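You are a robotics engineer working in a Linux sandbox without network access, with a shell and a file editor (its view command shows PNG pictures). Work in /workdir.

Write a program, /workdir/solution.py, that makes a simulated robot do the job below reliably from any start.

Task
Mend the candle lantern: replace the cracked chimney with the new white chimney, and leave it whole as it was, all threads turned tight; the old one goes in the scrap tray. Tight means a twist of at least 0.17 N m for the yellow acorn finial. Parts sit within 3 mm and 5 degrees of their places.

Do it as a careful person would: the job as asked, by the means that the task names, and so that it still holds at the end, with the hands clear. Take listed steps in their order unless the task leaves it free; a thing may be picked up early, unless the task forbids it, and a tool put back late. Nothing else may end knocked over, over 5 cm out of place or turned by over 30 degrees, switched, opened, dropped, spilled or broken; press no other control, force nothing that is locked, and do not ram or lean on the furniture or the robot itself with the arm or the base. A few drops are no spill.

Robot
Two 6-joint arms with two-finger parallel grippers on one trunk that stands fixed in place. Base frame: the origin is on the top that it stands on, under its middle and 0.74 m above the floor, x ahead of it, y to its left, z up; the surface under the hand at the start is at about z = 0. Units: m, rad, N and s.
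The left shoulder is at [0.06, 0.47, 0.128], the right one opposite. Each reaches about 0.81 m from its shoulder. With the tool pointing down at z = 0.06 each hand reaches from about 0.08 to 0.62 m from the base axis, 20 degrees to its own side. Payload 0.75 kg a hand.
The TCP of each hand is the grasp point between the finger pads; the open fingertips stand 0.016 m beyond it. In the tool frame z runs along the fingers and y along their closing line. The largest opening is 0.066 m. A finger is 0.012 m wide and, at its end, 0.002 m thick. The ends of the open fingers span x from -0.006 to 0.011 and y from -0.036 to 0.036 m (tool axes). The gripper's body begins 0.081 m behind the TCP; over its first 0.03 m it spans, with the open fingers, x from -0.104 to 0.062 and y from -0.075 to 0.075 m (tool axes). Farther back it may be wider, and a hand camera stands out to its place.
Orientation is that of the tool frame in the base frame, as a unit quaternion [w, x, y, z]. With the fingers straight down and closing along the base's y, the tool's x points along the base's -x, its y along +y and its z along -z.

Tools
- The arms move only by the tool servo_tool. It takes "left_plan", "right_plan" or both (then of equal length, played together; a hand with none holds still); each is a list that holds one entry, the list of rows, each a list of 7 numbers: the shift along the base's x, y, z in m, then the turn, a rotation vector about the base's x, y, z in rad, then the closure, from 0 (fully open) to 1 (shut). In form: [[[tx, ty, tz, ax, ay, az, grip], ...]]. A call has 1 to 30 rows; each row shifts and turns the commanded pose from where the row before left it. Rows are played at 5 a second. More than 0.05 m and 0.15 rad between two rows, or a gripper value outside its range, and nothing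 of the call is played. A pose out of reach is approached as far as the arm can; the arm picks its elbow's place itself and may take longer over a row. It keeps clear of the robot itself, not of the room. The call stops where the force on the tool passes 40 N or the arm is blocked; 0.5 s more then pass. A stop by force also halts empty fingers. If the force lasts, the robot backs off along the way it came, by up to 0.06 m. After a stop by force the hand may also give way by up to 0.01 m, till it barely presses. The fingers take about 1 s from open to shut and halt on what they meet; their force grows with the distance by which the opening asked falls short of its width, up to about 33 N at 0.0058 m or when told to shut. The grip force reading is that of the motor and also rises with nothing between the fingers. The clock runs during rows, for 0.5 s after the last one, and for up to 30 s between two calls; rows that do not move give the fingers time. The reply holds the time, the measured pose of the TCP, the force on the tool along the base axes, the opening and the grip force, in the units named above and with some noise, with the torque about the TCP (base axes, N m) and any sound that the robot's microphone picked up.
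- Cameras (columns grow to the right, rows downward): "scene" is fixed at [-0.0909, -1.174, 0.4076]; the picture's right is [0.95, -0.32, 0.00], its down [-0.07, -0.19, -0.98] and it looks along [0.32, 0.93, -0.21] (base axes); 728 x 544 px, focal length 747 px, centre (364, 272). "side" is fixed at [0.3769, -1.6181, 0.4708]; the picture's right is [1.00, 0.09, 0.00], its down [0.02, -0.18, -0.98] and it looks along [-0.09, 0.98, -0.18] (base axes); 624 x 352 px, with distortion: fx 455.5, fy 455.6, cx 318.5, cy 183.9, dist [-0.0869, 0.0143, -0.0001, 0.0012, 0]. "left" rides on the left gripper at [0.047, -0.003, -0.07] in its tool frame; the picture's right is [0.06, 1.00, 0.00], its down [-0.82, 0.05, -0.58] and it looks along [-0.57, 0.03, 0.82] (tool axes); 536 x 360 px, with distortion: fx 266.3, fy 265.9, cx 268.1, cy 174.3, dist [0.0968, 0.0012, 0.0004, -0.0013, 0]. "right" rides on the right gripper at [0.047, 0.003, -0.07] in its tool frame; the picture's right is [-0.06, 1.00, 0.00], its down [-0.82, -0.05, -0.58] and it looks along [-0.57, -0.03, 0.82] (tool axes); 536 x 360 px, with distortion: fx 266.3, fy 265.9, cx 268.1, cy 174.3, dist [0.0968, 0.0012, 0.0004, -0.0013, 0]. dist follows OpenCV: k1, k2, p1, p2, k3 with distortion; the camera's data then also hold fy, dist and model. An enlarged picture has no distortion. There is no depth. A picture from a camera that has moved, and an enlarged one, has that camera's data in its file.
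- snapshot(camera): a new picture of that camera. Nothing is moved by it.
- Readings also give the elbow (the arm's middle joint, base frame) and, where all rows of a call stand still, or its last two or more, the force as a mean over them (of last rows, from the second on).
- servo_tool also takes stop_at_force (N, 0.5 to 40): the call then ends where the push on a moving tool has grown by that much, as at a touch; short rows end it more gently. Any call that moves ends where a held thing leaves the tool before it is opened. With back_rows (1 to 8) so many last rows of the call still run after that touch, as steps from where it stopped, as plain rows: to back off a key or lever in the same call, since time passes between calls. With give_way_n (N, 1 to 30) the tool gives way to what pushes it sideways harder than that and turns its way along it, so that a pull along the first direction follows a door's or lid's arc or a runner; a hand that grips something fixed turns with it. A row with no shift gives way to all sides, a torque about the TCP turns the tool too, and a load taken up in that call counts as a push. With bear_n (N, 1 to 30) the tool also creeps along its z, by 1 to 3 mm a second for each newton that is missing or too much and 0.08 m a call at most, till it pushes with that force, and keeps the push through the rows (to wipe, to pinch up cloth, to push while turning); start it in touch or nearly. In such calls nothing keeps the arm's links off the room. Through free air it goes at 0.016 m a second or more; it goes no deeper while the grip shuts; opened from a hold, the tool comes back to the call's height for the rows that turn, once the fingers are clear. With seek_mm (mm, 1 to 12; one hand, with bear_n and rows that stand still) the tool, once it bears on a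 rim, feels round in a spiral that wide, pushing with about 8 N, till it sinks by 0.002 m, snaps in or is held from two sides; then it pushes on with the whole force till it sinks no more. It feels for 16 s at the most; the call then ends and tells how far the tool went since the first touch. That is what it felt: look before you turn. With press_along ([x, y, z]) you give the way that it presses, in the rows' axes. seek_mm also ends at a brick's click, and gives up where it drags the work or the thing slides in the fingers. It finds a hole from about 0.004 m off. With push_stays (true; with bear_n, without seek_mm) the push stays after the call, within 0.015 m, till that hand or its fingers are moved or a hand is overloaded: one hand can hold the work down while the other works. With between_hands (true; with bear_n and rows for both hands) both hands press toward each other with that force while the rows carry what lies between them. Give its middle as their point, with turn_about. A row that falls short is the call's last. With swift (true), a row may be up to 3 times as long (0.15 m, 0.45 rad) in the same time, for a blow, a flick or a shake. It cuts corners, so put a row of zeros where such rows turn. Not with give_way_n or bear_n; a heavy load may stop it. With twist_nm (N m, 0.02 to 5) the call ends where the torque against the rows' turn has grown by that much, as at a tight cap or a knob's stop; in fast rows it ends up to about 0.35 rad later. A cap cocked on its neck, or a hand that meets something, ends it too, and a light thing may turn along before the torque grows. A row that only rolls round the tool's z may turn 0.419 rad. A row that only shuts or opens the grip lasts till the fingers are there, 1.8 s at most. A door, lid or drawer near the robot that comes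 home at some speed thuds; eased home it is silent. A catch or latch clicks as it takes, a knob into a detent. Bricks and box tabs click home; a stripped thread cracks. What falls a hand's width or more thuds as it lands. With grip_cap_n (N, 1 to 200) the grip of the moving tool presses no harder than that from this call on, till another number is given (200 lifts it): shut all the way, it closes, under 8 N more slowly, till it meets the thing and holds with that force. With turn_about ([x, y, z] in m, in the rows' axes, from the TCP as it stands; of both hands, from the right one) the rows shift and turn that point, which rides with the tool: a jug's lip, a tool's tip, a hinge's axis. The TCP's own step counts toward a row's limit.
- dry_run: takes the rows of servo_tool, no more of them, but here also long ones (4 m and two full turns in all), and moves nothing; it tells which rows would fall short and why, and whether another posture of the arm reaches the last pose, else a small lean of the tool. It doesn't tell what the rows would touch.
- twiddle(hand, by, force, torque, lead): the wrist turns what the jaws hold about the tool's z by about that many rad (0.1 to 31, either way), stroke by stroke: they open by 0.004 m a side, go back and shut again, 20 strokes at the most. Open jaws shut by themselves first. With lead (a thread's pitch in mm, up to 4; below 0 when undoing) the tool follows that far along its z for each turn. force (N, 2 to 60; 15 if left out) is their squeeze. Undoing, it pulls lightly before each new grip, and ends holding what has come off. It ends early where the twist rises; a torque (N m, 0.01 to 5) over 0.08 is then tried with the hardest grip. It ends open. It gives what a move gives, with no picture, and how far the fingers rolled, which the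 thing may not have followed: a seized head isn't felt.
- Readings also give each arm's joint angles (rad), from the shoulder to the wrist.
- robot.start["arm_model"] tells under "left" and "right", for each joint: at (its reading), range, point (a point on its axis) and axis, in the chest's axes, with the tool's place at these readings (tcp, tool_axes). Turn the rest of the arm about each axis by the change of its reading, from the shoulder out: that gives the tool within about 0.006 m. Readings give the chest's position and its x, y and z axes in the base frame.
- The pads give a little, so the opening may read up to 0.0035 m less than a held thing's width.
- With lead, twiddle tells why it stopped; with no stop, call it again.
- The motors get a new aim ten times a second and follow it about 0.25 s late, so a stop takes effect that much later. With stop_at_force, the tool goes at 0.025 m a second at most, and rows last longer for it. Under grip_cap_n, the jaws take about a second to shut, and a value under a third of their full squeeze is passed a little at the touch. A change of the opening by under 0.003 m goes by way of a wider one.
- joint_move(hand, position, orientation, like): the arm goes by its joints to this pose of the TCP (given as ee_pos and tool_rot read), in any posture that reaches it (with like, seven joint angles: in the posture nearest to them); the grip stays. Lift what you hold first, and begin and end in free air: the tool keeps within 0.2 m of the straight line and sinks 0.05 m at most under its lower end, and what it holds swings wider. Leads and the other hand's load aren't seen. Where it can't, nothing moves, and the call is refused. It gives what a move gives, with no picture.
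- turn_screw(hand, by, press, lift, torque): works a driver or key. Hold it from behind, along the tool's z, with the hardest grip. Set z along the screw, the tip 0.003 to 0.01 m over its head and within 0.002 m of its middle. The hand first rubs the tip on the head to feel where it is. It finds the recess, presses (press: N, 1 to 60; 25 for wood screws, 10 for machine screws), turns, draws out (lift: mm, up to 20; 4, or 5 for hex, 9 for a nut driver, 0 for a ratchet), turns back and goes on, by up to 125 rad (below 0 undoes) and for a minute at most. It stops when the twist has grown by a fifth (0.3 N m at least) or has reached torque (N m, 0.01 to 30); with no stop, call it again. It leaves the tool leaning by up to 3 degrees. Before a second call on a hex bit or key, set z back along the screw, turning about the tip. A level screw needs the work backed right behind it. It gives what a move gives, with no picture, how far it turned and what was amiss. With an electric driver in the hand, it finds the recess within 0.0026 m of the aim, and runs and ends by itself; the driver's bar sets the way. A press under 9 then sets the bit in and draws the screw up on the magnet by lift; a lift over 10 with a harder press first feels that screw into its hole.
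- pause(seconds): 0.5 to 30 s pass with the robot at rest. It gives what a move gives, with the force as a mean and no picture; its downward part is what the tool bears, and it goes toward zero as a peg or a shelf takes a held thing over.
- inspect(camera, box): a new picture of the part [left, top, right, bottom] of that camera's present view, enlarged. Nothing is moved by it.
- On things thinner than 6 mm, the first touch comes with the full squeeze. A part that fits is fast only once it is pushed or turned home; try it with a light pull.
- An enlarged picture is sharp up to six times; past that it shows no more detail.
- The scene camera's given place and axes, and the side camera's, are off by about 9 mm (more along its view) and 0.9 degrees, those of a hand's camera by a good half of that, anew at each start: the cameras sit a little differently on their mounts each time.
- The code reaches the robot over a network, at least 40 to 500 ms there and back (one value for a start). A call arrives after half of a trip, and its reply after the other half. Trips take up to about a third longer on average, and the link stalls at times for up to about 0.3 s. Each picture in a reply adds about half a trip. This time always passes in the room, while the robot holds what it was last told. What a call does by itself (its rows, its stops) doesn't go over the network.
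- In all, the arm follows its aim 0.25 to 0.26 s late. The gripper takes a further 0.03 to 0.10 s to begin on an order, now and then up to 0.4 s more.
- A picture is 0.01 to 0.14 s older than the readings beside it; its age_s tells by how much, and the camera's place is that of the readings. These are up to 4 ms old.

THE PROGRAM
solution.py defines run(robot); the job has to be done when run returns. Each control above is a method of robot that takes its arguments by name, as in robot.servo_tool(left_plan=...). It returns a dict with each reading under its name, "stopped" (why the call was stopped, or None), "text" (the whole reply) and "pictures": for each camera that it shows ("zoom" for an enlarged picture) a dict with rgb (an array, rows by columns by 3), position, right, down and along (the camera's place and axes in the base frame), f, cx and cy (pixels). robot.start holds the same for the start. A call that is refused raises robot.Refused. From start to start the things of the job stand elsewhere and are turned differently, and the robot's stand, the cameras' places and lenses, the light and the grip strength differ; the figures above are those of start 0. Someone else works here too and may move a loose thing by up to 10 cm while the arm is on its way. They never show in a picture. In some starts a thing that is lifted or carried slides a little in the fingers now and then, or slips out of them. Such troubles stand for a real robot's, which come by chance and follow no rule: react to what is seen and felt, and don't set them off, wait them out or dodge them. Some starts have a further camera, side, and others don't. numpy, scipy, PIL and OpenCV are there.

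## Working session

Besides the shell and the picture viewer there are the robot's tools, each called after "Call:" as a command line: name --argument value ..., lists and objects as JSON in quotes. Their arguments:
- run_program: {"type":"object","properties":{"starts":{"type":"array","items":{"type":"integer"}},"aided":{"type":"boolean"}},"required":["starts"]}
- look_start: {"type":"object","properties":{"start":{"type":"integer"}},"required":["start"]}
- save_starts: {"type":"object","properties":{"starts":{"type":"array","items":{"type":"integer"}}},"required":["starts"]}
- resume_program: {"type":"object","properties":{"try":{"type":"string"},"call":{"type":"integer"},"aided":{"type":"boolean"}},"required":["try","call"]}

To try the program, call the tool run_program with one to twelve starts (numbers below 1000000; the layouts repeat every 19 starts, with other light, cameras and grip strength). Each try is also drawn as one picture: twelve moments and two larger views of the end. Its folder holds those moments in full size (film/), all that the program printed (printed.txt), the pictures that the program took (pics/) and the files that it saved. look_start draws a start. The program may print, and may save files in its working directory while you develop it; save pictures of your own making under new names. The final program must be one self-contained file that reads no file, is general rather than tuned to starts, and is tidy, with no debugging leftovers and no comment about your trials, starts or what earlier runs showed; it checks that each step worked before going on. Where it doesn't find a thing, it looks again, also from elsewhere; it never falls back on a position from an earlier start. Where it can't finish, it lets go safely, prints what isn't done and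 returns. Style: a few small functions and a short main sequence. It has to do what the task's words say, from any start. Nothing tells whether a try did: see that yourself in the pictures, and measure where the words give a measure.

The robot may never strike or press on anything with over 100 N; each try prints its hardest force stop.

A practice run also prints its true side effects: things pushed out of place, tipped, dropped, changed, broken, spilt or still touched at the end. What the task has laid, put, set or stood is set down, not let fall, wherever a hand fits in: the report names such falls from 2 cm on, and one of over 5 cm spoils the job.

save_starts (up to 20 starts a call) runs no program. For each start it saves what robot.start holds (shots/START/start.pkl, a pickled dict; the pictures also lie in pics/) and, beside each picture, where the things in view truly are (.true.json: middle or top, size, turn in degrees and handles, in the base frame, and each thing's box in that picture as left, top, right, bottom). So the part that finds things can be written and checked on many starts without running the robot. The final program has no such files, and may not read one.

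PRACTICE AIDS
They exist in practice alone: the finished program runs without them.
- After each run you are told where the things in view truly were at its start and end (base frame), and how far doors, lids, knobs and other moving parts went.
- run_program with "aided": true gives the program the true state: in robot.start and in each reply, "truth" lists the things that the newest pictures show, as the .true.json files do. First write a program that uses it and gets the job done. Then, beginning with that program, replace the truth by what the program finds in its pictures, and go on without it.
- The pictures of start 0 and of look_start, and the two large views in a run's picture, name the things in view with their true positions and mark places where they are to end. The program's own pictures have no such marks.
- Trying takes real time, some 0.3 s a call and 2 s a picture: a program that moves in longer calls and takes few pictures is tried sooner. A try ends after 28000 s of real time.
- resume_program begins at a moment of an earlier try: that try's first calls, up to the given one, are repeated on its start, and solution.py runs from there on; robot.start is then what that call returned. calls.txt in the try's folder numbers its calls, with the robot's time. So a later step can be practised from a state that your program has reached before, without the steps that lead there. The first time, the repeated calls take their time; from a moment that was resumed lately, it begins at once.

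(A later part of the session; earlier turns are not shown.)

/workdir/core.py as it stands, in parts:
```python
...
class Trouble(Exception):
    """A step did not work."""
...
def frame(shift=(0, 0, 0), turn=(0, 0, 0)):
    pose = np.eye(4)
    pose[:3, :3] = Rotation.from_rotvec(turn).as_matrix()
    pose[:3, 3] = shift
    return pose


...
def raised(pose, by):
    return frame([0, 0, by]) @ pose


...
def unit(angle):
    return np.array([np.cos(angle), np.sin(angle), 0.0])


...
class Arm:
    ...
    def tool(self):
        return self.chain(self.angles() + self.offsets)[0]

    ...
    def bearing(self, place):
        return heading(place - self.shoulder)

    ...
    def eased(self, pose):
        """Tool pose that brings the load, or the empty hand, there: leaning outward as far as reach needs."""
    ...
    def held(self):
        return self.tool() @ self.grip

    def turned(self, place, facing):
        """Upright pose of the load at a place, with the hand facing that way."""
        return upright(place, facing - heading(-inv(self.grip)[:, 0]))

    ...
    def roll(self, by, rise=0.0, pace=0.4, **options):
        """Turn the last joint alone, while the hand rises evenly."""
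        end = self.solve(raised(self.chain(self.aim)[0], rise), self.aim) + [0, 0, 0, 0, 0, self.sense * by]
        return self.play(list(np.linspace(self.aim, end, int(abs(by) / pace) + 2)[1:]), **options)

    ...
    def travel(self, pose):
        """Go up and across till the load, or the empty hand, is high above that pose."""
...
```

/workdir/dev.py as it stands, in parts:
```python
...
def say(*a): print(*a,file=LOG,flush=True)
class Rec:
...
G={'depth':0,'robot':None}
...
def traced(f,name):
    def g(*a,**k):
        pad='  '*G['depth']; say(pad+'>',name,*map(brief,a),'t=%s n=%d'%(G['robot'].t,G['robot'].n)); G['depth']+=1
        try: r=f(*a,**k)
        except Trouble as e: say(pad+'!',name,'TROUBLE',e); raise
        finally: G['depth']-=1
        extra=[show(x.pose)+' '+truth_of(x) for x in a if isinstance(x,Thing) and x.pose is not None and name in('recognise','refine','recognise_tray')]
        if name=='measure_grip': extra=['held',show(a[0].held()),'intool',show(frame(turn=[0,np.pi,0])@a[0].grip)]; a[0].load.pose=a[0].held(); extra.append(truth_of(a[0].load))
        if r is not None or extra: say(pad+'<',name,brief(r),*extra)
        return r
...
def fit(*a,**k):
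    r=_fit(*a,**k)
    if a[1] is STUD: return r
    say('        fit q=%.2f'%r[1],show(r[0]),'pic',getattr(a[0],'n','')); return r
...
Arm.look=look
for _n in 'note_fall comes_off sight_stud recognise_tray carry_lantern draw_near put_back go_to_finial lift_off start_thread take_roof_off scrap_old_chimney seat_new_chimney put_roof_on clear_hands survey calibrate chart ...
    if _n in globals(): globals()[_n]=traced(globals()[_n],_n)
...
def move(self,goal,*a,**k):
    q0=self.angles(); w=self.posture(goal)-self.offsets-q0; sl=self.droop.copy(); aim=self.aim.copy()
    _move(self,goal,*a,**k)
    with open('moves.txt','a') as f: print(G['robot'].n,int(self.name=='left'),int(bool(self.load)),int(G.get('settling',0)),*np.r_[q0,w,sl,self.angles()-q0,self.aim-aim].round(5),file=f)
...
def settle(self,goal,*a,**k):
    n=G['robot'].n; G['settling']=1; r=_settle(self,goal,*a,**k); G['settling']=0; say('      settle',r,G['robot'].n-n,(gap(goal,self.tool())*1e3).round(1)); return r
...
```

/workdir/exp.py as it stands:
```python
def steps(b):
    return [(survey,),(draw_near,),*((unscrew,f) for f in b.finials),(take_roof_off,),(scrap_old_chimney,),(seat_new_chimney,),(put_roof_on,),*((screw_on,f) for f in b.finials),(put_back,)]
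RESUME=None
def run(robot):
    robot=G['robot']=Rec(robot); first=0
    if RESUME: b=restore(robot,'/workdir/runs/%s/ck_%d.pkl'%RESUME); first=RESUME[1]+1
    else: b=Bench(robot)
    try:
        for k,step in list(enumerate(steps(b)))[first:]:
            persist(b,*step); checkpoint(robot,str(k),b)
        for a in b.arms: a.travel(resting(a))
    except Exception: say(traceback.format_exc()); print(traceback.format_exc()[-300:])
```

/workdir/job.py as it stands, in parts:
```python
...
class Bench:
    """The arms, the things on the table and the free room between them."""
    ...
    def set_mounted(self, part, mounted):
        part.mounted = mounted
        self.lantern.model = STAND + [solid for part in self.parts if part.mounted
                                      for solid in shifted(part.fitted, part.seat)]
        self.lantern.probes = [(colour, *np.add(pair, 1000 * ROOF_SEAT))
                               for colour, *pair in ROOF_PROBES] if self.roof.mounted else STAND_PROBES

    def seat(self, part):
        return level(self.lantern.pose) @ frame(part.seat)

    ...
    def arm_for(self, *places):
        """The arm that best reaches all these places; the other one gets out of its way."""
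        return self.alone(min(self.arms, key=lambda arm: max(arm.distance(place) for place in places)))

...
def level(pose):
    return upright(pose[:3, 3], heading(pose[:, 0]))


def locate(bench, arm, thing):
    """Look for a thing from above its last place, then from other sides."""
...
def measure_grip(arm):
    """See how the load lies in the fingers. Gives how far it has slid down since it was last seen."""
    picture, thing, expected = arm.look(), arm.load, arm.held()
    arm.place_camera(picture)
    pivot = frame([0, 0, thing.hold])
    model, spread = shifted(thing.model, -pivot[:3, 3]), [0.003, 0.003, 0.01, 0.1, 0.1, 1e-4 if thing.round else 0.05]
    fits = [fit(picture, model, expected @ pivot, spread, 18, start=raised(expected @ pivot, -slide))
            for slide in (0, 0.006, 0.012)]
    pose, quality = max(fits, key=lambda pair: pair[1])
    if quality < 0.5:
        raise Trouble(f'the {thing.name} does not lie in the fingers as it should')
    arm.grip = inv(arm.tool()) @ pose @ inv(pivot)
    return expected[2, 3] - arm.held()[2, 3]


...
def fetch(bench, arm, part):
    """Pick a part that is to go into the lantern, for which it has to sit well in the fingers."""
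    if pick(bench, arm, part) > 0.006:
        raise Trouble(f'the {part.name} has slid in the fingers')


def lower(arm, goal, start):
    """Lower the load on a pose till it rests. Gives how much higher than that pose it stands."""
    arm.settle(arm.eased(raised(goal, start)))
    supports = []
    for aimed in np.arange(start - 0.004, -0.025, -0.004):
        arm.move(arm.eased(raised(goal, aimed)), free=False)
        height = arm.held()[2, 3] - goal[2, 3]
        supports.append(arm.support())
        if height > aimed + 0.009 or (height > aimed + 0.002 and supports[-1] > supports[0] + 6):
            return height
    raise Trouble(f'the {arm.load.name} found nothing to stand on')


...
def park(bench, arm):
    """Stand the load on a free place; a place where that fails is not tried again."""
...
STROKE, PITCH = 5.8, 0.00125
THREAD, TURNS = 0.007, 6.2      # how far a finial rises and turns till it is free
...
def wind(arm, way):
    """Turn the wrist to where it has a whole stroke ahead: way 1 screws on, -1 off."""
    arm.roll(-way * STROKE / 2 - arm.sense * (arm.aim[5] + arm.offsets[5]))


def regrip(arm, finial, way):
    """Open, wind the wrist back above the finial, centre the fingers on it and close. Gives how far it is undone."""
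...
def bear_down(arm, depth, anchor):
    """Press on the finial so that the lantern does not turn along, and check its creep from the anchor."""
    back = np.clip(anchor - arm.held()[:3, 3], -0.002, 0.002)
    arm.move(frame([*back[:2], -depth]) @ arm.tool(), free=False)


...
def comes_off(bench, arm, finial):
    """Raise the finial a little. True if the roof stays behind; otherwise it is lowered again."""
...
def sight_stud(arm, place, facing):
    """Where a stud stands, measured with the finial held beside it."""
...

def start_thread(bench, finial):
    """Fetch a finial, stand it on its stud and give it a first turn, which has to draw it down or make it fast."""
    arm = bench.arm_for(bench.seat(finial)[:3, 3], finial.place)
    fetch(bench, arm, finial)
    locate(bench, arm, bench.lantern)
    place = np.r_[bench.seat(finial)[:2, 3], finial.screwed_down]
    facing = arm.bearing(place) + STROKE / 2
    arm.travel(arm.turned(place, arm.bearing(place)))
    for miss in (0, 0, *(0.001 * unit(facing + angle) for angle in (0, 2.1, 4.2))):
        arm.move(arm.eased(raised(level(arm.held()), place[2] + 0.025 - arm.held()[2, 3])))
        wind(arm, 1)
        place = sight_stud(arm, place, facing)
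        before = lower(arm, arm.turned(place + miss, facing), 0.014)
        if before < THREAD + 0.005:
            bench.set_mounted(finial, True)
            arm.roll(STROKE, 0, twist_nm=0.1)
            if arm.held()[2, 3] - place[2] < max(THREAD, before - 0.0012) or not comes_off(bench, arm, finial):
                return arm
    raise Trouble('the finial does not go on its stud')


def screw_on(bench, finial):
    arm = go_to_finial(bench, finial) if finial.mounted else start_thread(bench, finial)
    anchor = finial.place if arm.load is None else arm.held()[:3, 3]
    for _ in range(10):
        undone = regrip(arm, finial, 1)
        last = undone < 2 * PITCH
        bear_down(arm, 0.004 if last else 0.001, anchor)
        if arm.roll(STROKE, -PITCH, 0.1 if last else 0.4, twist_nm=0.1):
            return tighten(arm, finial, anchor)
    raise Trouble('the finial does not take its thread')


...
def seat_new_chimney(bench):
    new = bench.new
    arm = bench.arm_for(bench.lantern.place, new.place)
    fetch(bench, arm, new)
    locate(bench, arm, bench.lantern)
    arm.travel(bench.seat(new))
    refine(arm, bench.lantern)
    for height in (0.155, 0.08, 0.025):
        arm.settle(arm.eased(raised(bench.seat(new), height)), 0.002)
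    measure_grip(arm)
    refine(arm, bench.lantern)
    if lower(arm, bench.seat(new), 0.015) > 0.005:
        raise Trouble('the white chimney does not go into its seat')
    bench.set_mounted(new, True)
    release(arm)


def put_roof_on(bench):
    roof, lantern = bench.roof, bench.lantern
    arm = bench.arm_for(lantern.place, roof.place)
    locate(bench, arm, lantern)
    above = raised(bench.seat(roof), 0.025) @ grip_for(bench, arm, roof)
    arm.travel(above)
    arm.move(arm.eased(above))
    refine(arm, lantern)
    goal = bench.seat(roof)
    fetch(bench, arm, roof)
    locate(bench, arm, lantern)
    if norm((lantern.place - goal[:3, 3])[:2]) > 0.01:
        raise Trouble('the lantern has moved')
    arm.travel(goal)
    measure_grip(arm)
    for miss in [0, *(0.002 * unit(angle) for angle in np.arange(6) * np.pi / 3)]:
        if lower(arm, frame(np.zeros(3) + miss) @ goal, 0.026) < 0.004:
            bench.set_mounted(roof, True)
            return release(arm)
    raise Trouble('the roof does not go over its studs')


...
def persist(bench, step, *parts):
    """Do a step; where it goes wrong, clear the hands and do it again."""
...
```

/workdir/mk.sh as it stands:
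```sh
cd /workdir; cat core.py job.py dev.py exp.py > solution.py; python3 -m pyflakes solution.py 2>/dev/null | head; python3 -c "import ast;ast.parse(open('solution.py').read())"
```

```bash
cd /workdir && python3 - <<'E'
s=open('job.py').read()
def rep(a,b):
    global s
    assert s.count(a)==1,a
    s=s.replace(a,b)
rep('''def lower(arm, goal, start):
    """Lower the load on a pose till it rests. Gives how much higher than that pose it stands."""
    arm.settle(arm.eased(raised(goal, start)))
''','''def descend(arm, goal, within):
    """Bring the load down to a pose in short steps, so that the joints' friction acts one way only."""
    for _ in range(6):
        arm.settle(arm.eased(raised(goal, 0.009)), 0.0015, 3)
        for by in (0.006, 0.003, 0):
            arm.move(arm.eased(raised(goal, by)))
        if norm((goal - arm.held())[:2, 3]) < within:
            return


def lower(arm, goal, start, within=0.003):
    """Lower the load on a pose till it rests. Gives how much higher than that pose it stands."""
    descend(arm, raised(goal, start), within)
''')
rep("if lower(arm, bench.seat(new), 0.015) > 0.005:","if lower(arm, bench.seat(new), 0.013, 0.001) > 0.005:")
rep("@ goal, 0.026) < 0.004:","@ goal, 0.024, 0.0007) < 0.004:")
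i=s.index("def start_thread("); j=s.index("def screw_on(")
s=s[:i]+'''def first_turn(bench, arm, finial, goal):
    """Stand the finial lightly on its stud and turn it once. True if that drew it down or made it fast."""
    descend(arm, raised(goal, THREAD + 0.004), 0.0005)
    for height in (THREAD, THREAD - 0.004):
        arm.move(arm.eased(raised(goal, height)), free=False)
    before = arm.held()[:3, 3]
    if norm((before - goal[:3, 3])[:2]) > 0.001 or before[2] - goal[2, 3] > THREAD + 0.003:
        return False
    bench.set_mounted(finial, True)
    jammed = arm.roll(STROKE, 0, twist_nm=0.1)
    moved = arm.held()[:3, 3] - before
    return (not jammed and moved[2] < -0.0008 and norm(moved[:2]) < 0.002) or not comes_off(bench, arm, finial)


def start_thread(bench, finial):
    """Fetch a finial and start it on its stud."""
    arm = bench.arm_for(bench.seat(finial)[:3, 3], finial.place)
    fetch(bench, arm, finial)
    locate(bench, arm, bench.lantern)
    place = np.r_[bench.seat(finial)[:2, 3], finial.screwed_down]
    facing = arm.bearing(place) + STROKE / 2
    arm.travel(arm.turned(place, arm.bearing(place)))
    for miss in (0, 0, *(0.001 * unit(facing + angle) for angle in (0, 2.1, 4.2))):
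        arm.move(arm.eased(raised(level(arm.held()), place[2] + 0.025 - arm.held()[2, 3])))
        wind(arm, 1)
        place = sight_stud(arm, place, facing)
        if norm(arm.grip[2, :2]) > 0.08:
            raise Trouble('the finial lies askew in the fingers')
        if first_turn(bench, arm, finial, arm.turned(place + miss, facing)):
            return arm
    raise Trouble('the finial does not go on its stud')


'''+s[j:]
rep('''    fits = [fit(picture, model, expected @ pivot, spread, 18, start=raised(expected @ pivot, -slide))
            for slide in (0, 0.006, 0.012)]
    pose, quality = max(fits, key=lambda pair: pair[1])
''','''    prior, closing = expected @ pivot, arm.tool()[:3, 1] @ expected[:3, :3]
    starts = [raised(prior, -slide) for slide in (0, 0.006, 0.012)]
    starts += [prior @ frame(turn=closing * swing) for swing in (-0.5, -0.25, 0.25, 0.5)]
    pose, quality = max((fit(picture, model, start, spread, 18) for start in starts), key=lambda pair: pair[1])
''')
open('job.py','w').write(s)
d=open('dev.py').read()
d=d.replace(" hover grasp "," hover grasp first_turn descend ")
d=d.replace("""    if name=='measure_grip'""","""    if name=='descend': extra=[str(((a[1]-a[0].held())[:3,3]*1e3).round(1))]
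        if name=='measure_grip'""")
open('dev.py','w').write(d)
E
cat > exp_touch.py <<'E'
def run(robot):
    robot=G['robot']=Rec(robot); b=Bench(robot)
    try:
        persist(b,survey); persist(b,draw_near)
        for finial in b.finials[1:]:
            persist(b,unscrew,finial)
            for rep in range(2):
                arm=start_thread(b,finial); anchor=arm.held()[:3,3]
                for k in range(4):
                    print('undone %.4f'%regrip(arm,finial,-1),end=' '); bear_down(arm,0.001,anchor); arm.roll(-STROKE,PITCH); regrip(arm,finial,-1); bear_down(arm,0.001,anchor); arm.roll(-STROKE/2,PITCH/2)
                    if not comes_off(b,arm,finial): print('still on'); regrip(arm,finial,-1); arm.roll(-STROKE,PITCH); assert comes_off(b,arm,finial)
                    if k==3 or rep==1: break
                    place=np.r_[b.seat(finial)[:2,3],finial.screwed_down]; facing=arm.bearing(place)+STROKE/2
                    for _ in range(4):
                        arm.move(arm.eased(raised(level(arm.held()), place[2] + 0.025 - arm.held()[2, 3]))); wind(arm,1); place=sight_stud(arm,place,facing)
                        ok=first_turn(b,arm,finial,arm.turned(place,facing)); print(ok,end=' ')
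                        if ok: break
                print(); park(b,arm); break
    except Exception: say(traceback.format_exc()); print(traceback.format_exc()[-300:])
E
cp exp_touch.py exp.py; sh mk.sh
```

```text
(no output)
```

Call:
run_program --starts '[49,51]' --aided true

```text
start 49: the program ran to its end; ended at 449 s after 222 calls; force stops 0; side effects: finial is still touched; picture: runs/036_start49/film.png
truly, at the start (base frame, m): black candle lantern middle [0.192, 0.008, 0.084], turned -99.0 degrees; white chimney middle [0.402, -0.21, 0.062], turned -94.0 degrees; round lantern roof middle [0.192, 0.008, 0.189], turned -99.0 degrees; yellow acorn finial middle [0.253, -0.002, 0.175], turned -99.0 degrees; yellow acorn finial middle [0.169, 0.065, 0.175], turned -99.0 degrees; yellow acorn finial middle [0.153, -0.041, 0.175], turned -99.0 degrees; cracked chimney middle [0.192, 0.008, 0.086], turned -99.0 degrees; scrap tray top [0.265, -0.217, 0.004], turned 172.0 degrees; black sheep head middle [0.26, 0.192, 0.041], turned -90.0 degrees; wooden crow middle [0.35, 0.174, 0.041], turned -90.0 degrees; scrap tray middle [0.265, -0.217, 0.015], turned 172.0 degrees; leaflet middle [0.614, -0.21, 0.133], turned -86.0 degrees; red drilled plinth middle [0.335, 0.35, 0.02], turned -90.0 degrees
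truly, at the end (base frame, m): black candle lantern middle [0.194, 0.009, 0.084], turned -94.0 degrees; white chimney middle [0.402, -0.21, 0.062], turned -94.0 degrees; round lantern roof middle [0.194, 0.009, 0.189], turned -94.0 degrees; yellow acorn finial middle [0.256, 0.004, 0.175], turned -94.0 degrees; yellow acorn finial middle [0.166, 0.079, 0.196], turned 44.0 degrees; yellow acorn finial middle [0.159, -0.042, 0.175], turned -94.0 degrees; cracked chimney middle [0.194, 0.009, 0.086], turned -94.0 degrees; scrap tray top [0.265, -0.217, 0.004], turned 172.0 degrees; black sheep head middle [0.26, 0.192, 0.041], turned -90.0 degrees; wooden crow middle [0.35, 0.174, 0.041], turned -90.0 degrees; scrap tray middle [0.265, -0.217, 0.015], turned 172.0 degrees; red drilled plinth middle [0.335, 0.35, 0.02], turned -90.0 degrees
    arm=start_thread(b,finial); anchor=arm.held()[:3,3]
  File "solution.py", line 1336, in g
    try: r=f(*a,**k)
           ~^^^^^^^^
  File "solution.py", line 1164, in start_thread
    raise Trouble('the finial lies askew in the fingers')
<run_path>.Trouble: the finial lies askew in the fingers

start 51: the program ran to its end; ended at 1077 s after 637 calls; force stops 0; side effects: none; picture: runs/036_start51/film.png
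truly, at the start (base frame, m): black candle lantern middle [0.222, 0.013, 0.084], turned -68.0 degrees; white chimney middle [0.398, -0.121, 0.062], turned 90.0 degrees; round lantern roof middle [0.222, 0.013, 0.189], turned -68.0 degrees; yellow acorn finial middle [0.279, 0.037, 0.175], turned -68.0 degrees; yellow acorn finial middle [0.173, 0.051, 0.175], turned -68.0 degrees; yellow acorn finial middle [0.214, -0.048, 0.175], turned -68.0 degrees; cracked chimney middle [0.222, 0.013, 0.086], turned -68.0 degrees; scrap tray top [0.275, -0.29, 0.004], turned -90.0 degrees; wooden crow middle [0.3, 0.224, 0.041], turned -90.0 degrees; black sheep head middle [0.21, 0.242, 0.041], turned -90.0 degrees; scrap tray middle [0.275, -0.29, 0.015], turned -90.0 degrees; leaflet middle [0.571, -0.063, 0.133], turned -91.0 degrees; red drilled plinth middle [0.285, 0.4, 0.02], turned -90.0 degrees
truly, at the end (base frame, m): black candle lantern middle [0.225, 0.009, 0.084], turned -70.0 degrees; white chimney middle [0.398, -0.121, 0.062], turned 90.0 degrees; round lantern roof middle [0.225, 0.01, 0.189], turned -70.0 degrees; yellow acorn finial middle [0.283, 0.03, 0.175], turned -69.0 degrees; yellow acorn finial middle [0.342, 0.147, 0.016], turned 177.0 degrees; yellow acorn finial middle [0.047, -0.176, 0.013], turned 131.0 degrees; cracked chimney middle [0.226, 0.01, 0.086], turned -68.0 degrees; black dowel leg middle [0.251, 0.564, 0.048], turned -90.0 degrees; red drilled plinth middle [0.285, 0.4, 0.02], turned -90.0 degrees; woolly sheep body middle [0.355, 0.595, 0.03], turned -90.0 degrees; scrap tray middle [0.275, -0.29, 0.015], turned -90.0 degrees; black sheep head middle [0.21, 0.242, 0.041], turned -90.0 degrees; wooden crow middle [0.3,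 0.224, 0.041], turned -90.0 degrees; finished sample sheep middle [0.515, 0.42, 0.097], turned -102.0 degrees; leaflet middle [0.571, -0.063, 0.133], turned -91.0 degrees
undone 0.0059 True undone 0.0064 True undone 0.0061 True undone 0.0062 
undone 0.0060 False False True undone 0.0062 True undone 0.0062 False False ^^^^^^^^^^^^^
  File "solution.py", line 1362, in play
    try: return _play(self,path,**k)
                ~~~~~^^^^^^^^^^^^^^^
  File "solution.py", line 456, in play
    raise Trouble(f'the {lost.name} slipped from the {self.name} hand')
<run_path>.Trouble: the finial slipped from the right hand
```

```bash
cd /workdir && ls && wc -l core.py job.py dev.py exp*.py && ls -d runs/* 2>/dev/null | tail -5; ls tries 2>/dev/null | tail
```

```text
base.py
cal.pkl
core.py
core_v1.py
core_v2.py
core_v3.py
core_v4.py
core_v5.py
dev.py
exp.py
exp_clear.py
exp_main.py
exp_settle.py
exp_threads.py
exp_touch.py
job.py
job_v2.py
job_v3.py
job_v4.py
job_v5.py
kin.py
lg.sh
mk.sh
mont.py
off.py
pics
plot.py
prof.py
r.py
runs
shots
solution.py
start0
t1.py
t10.py
t11.py
t12.py
t13.py
t14.py
t15.py
t16.py
t17.py
t18.py
t19.py
t2.py
t20.py
t21.py
t22.py
t23.py
t24.py
t25.py
t26.py
t27.py
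t28.py
t29.py
t3.py
t30.py
t31.py
t32.py
t33.py
t34.py
t35.py
t36.py
t37.py
t38.py
t39.py
t4.py
t40.py
t41.py
t42.py
t43.py
t44.py
t5.py
t6.py
t7.py
t8.py
t9.py
tl.py
tr.sh
v
vis.py
  617 core.py
  678 job.py
  104 dev.py
   19 exp.py
   24 exp_clear.py
   12 exp_main.py
   15 exp_settle.py
   14 exp_threads.py
   19 exp_touch.py
 1502 total
runs/035_start50
runs/035_start51
runs/035_start55
runs/036_start49
runs/036_start51
```

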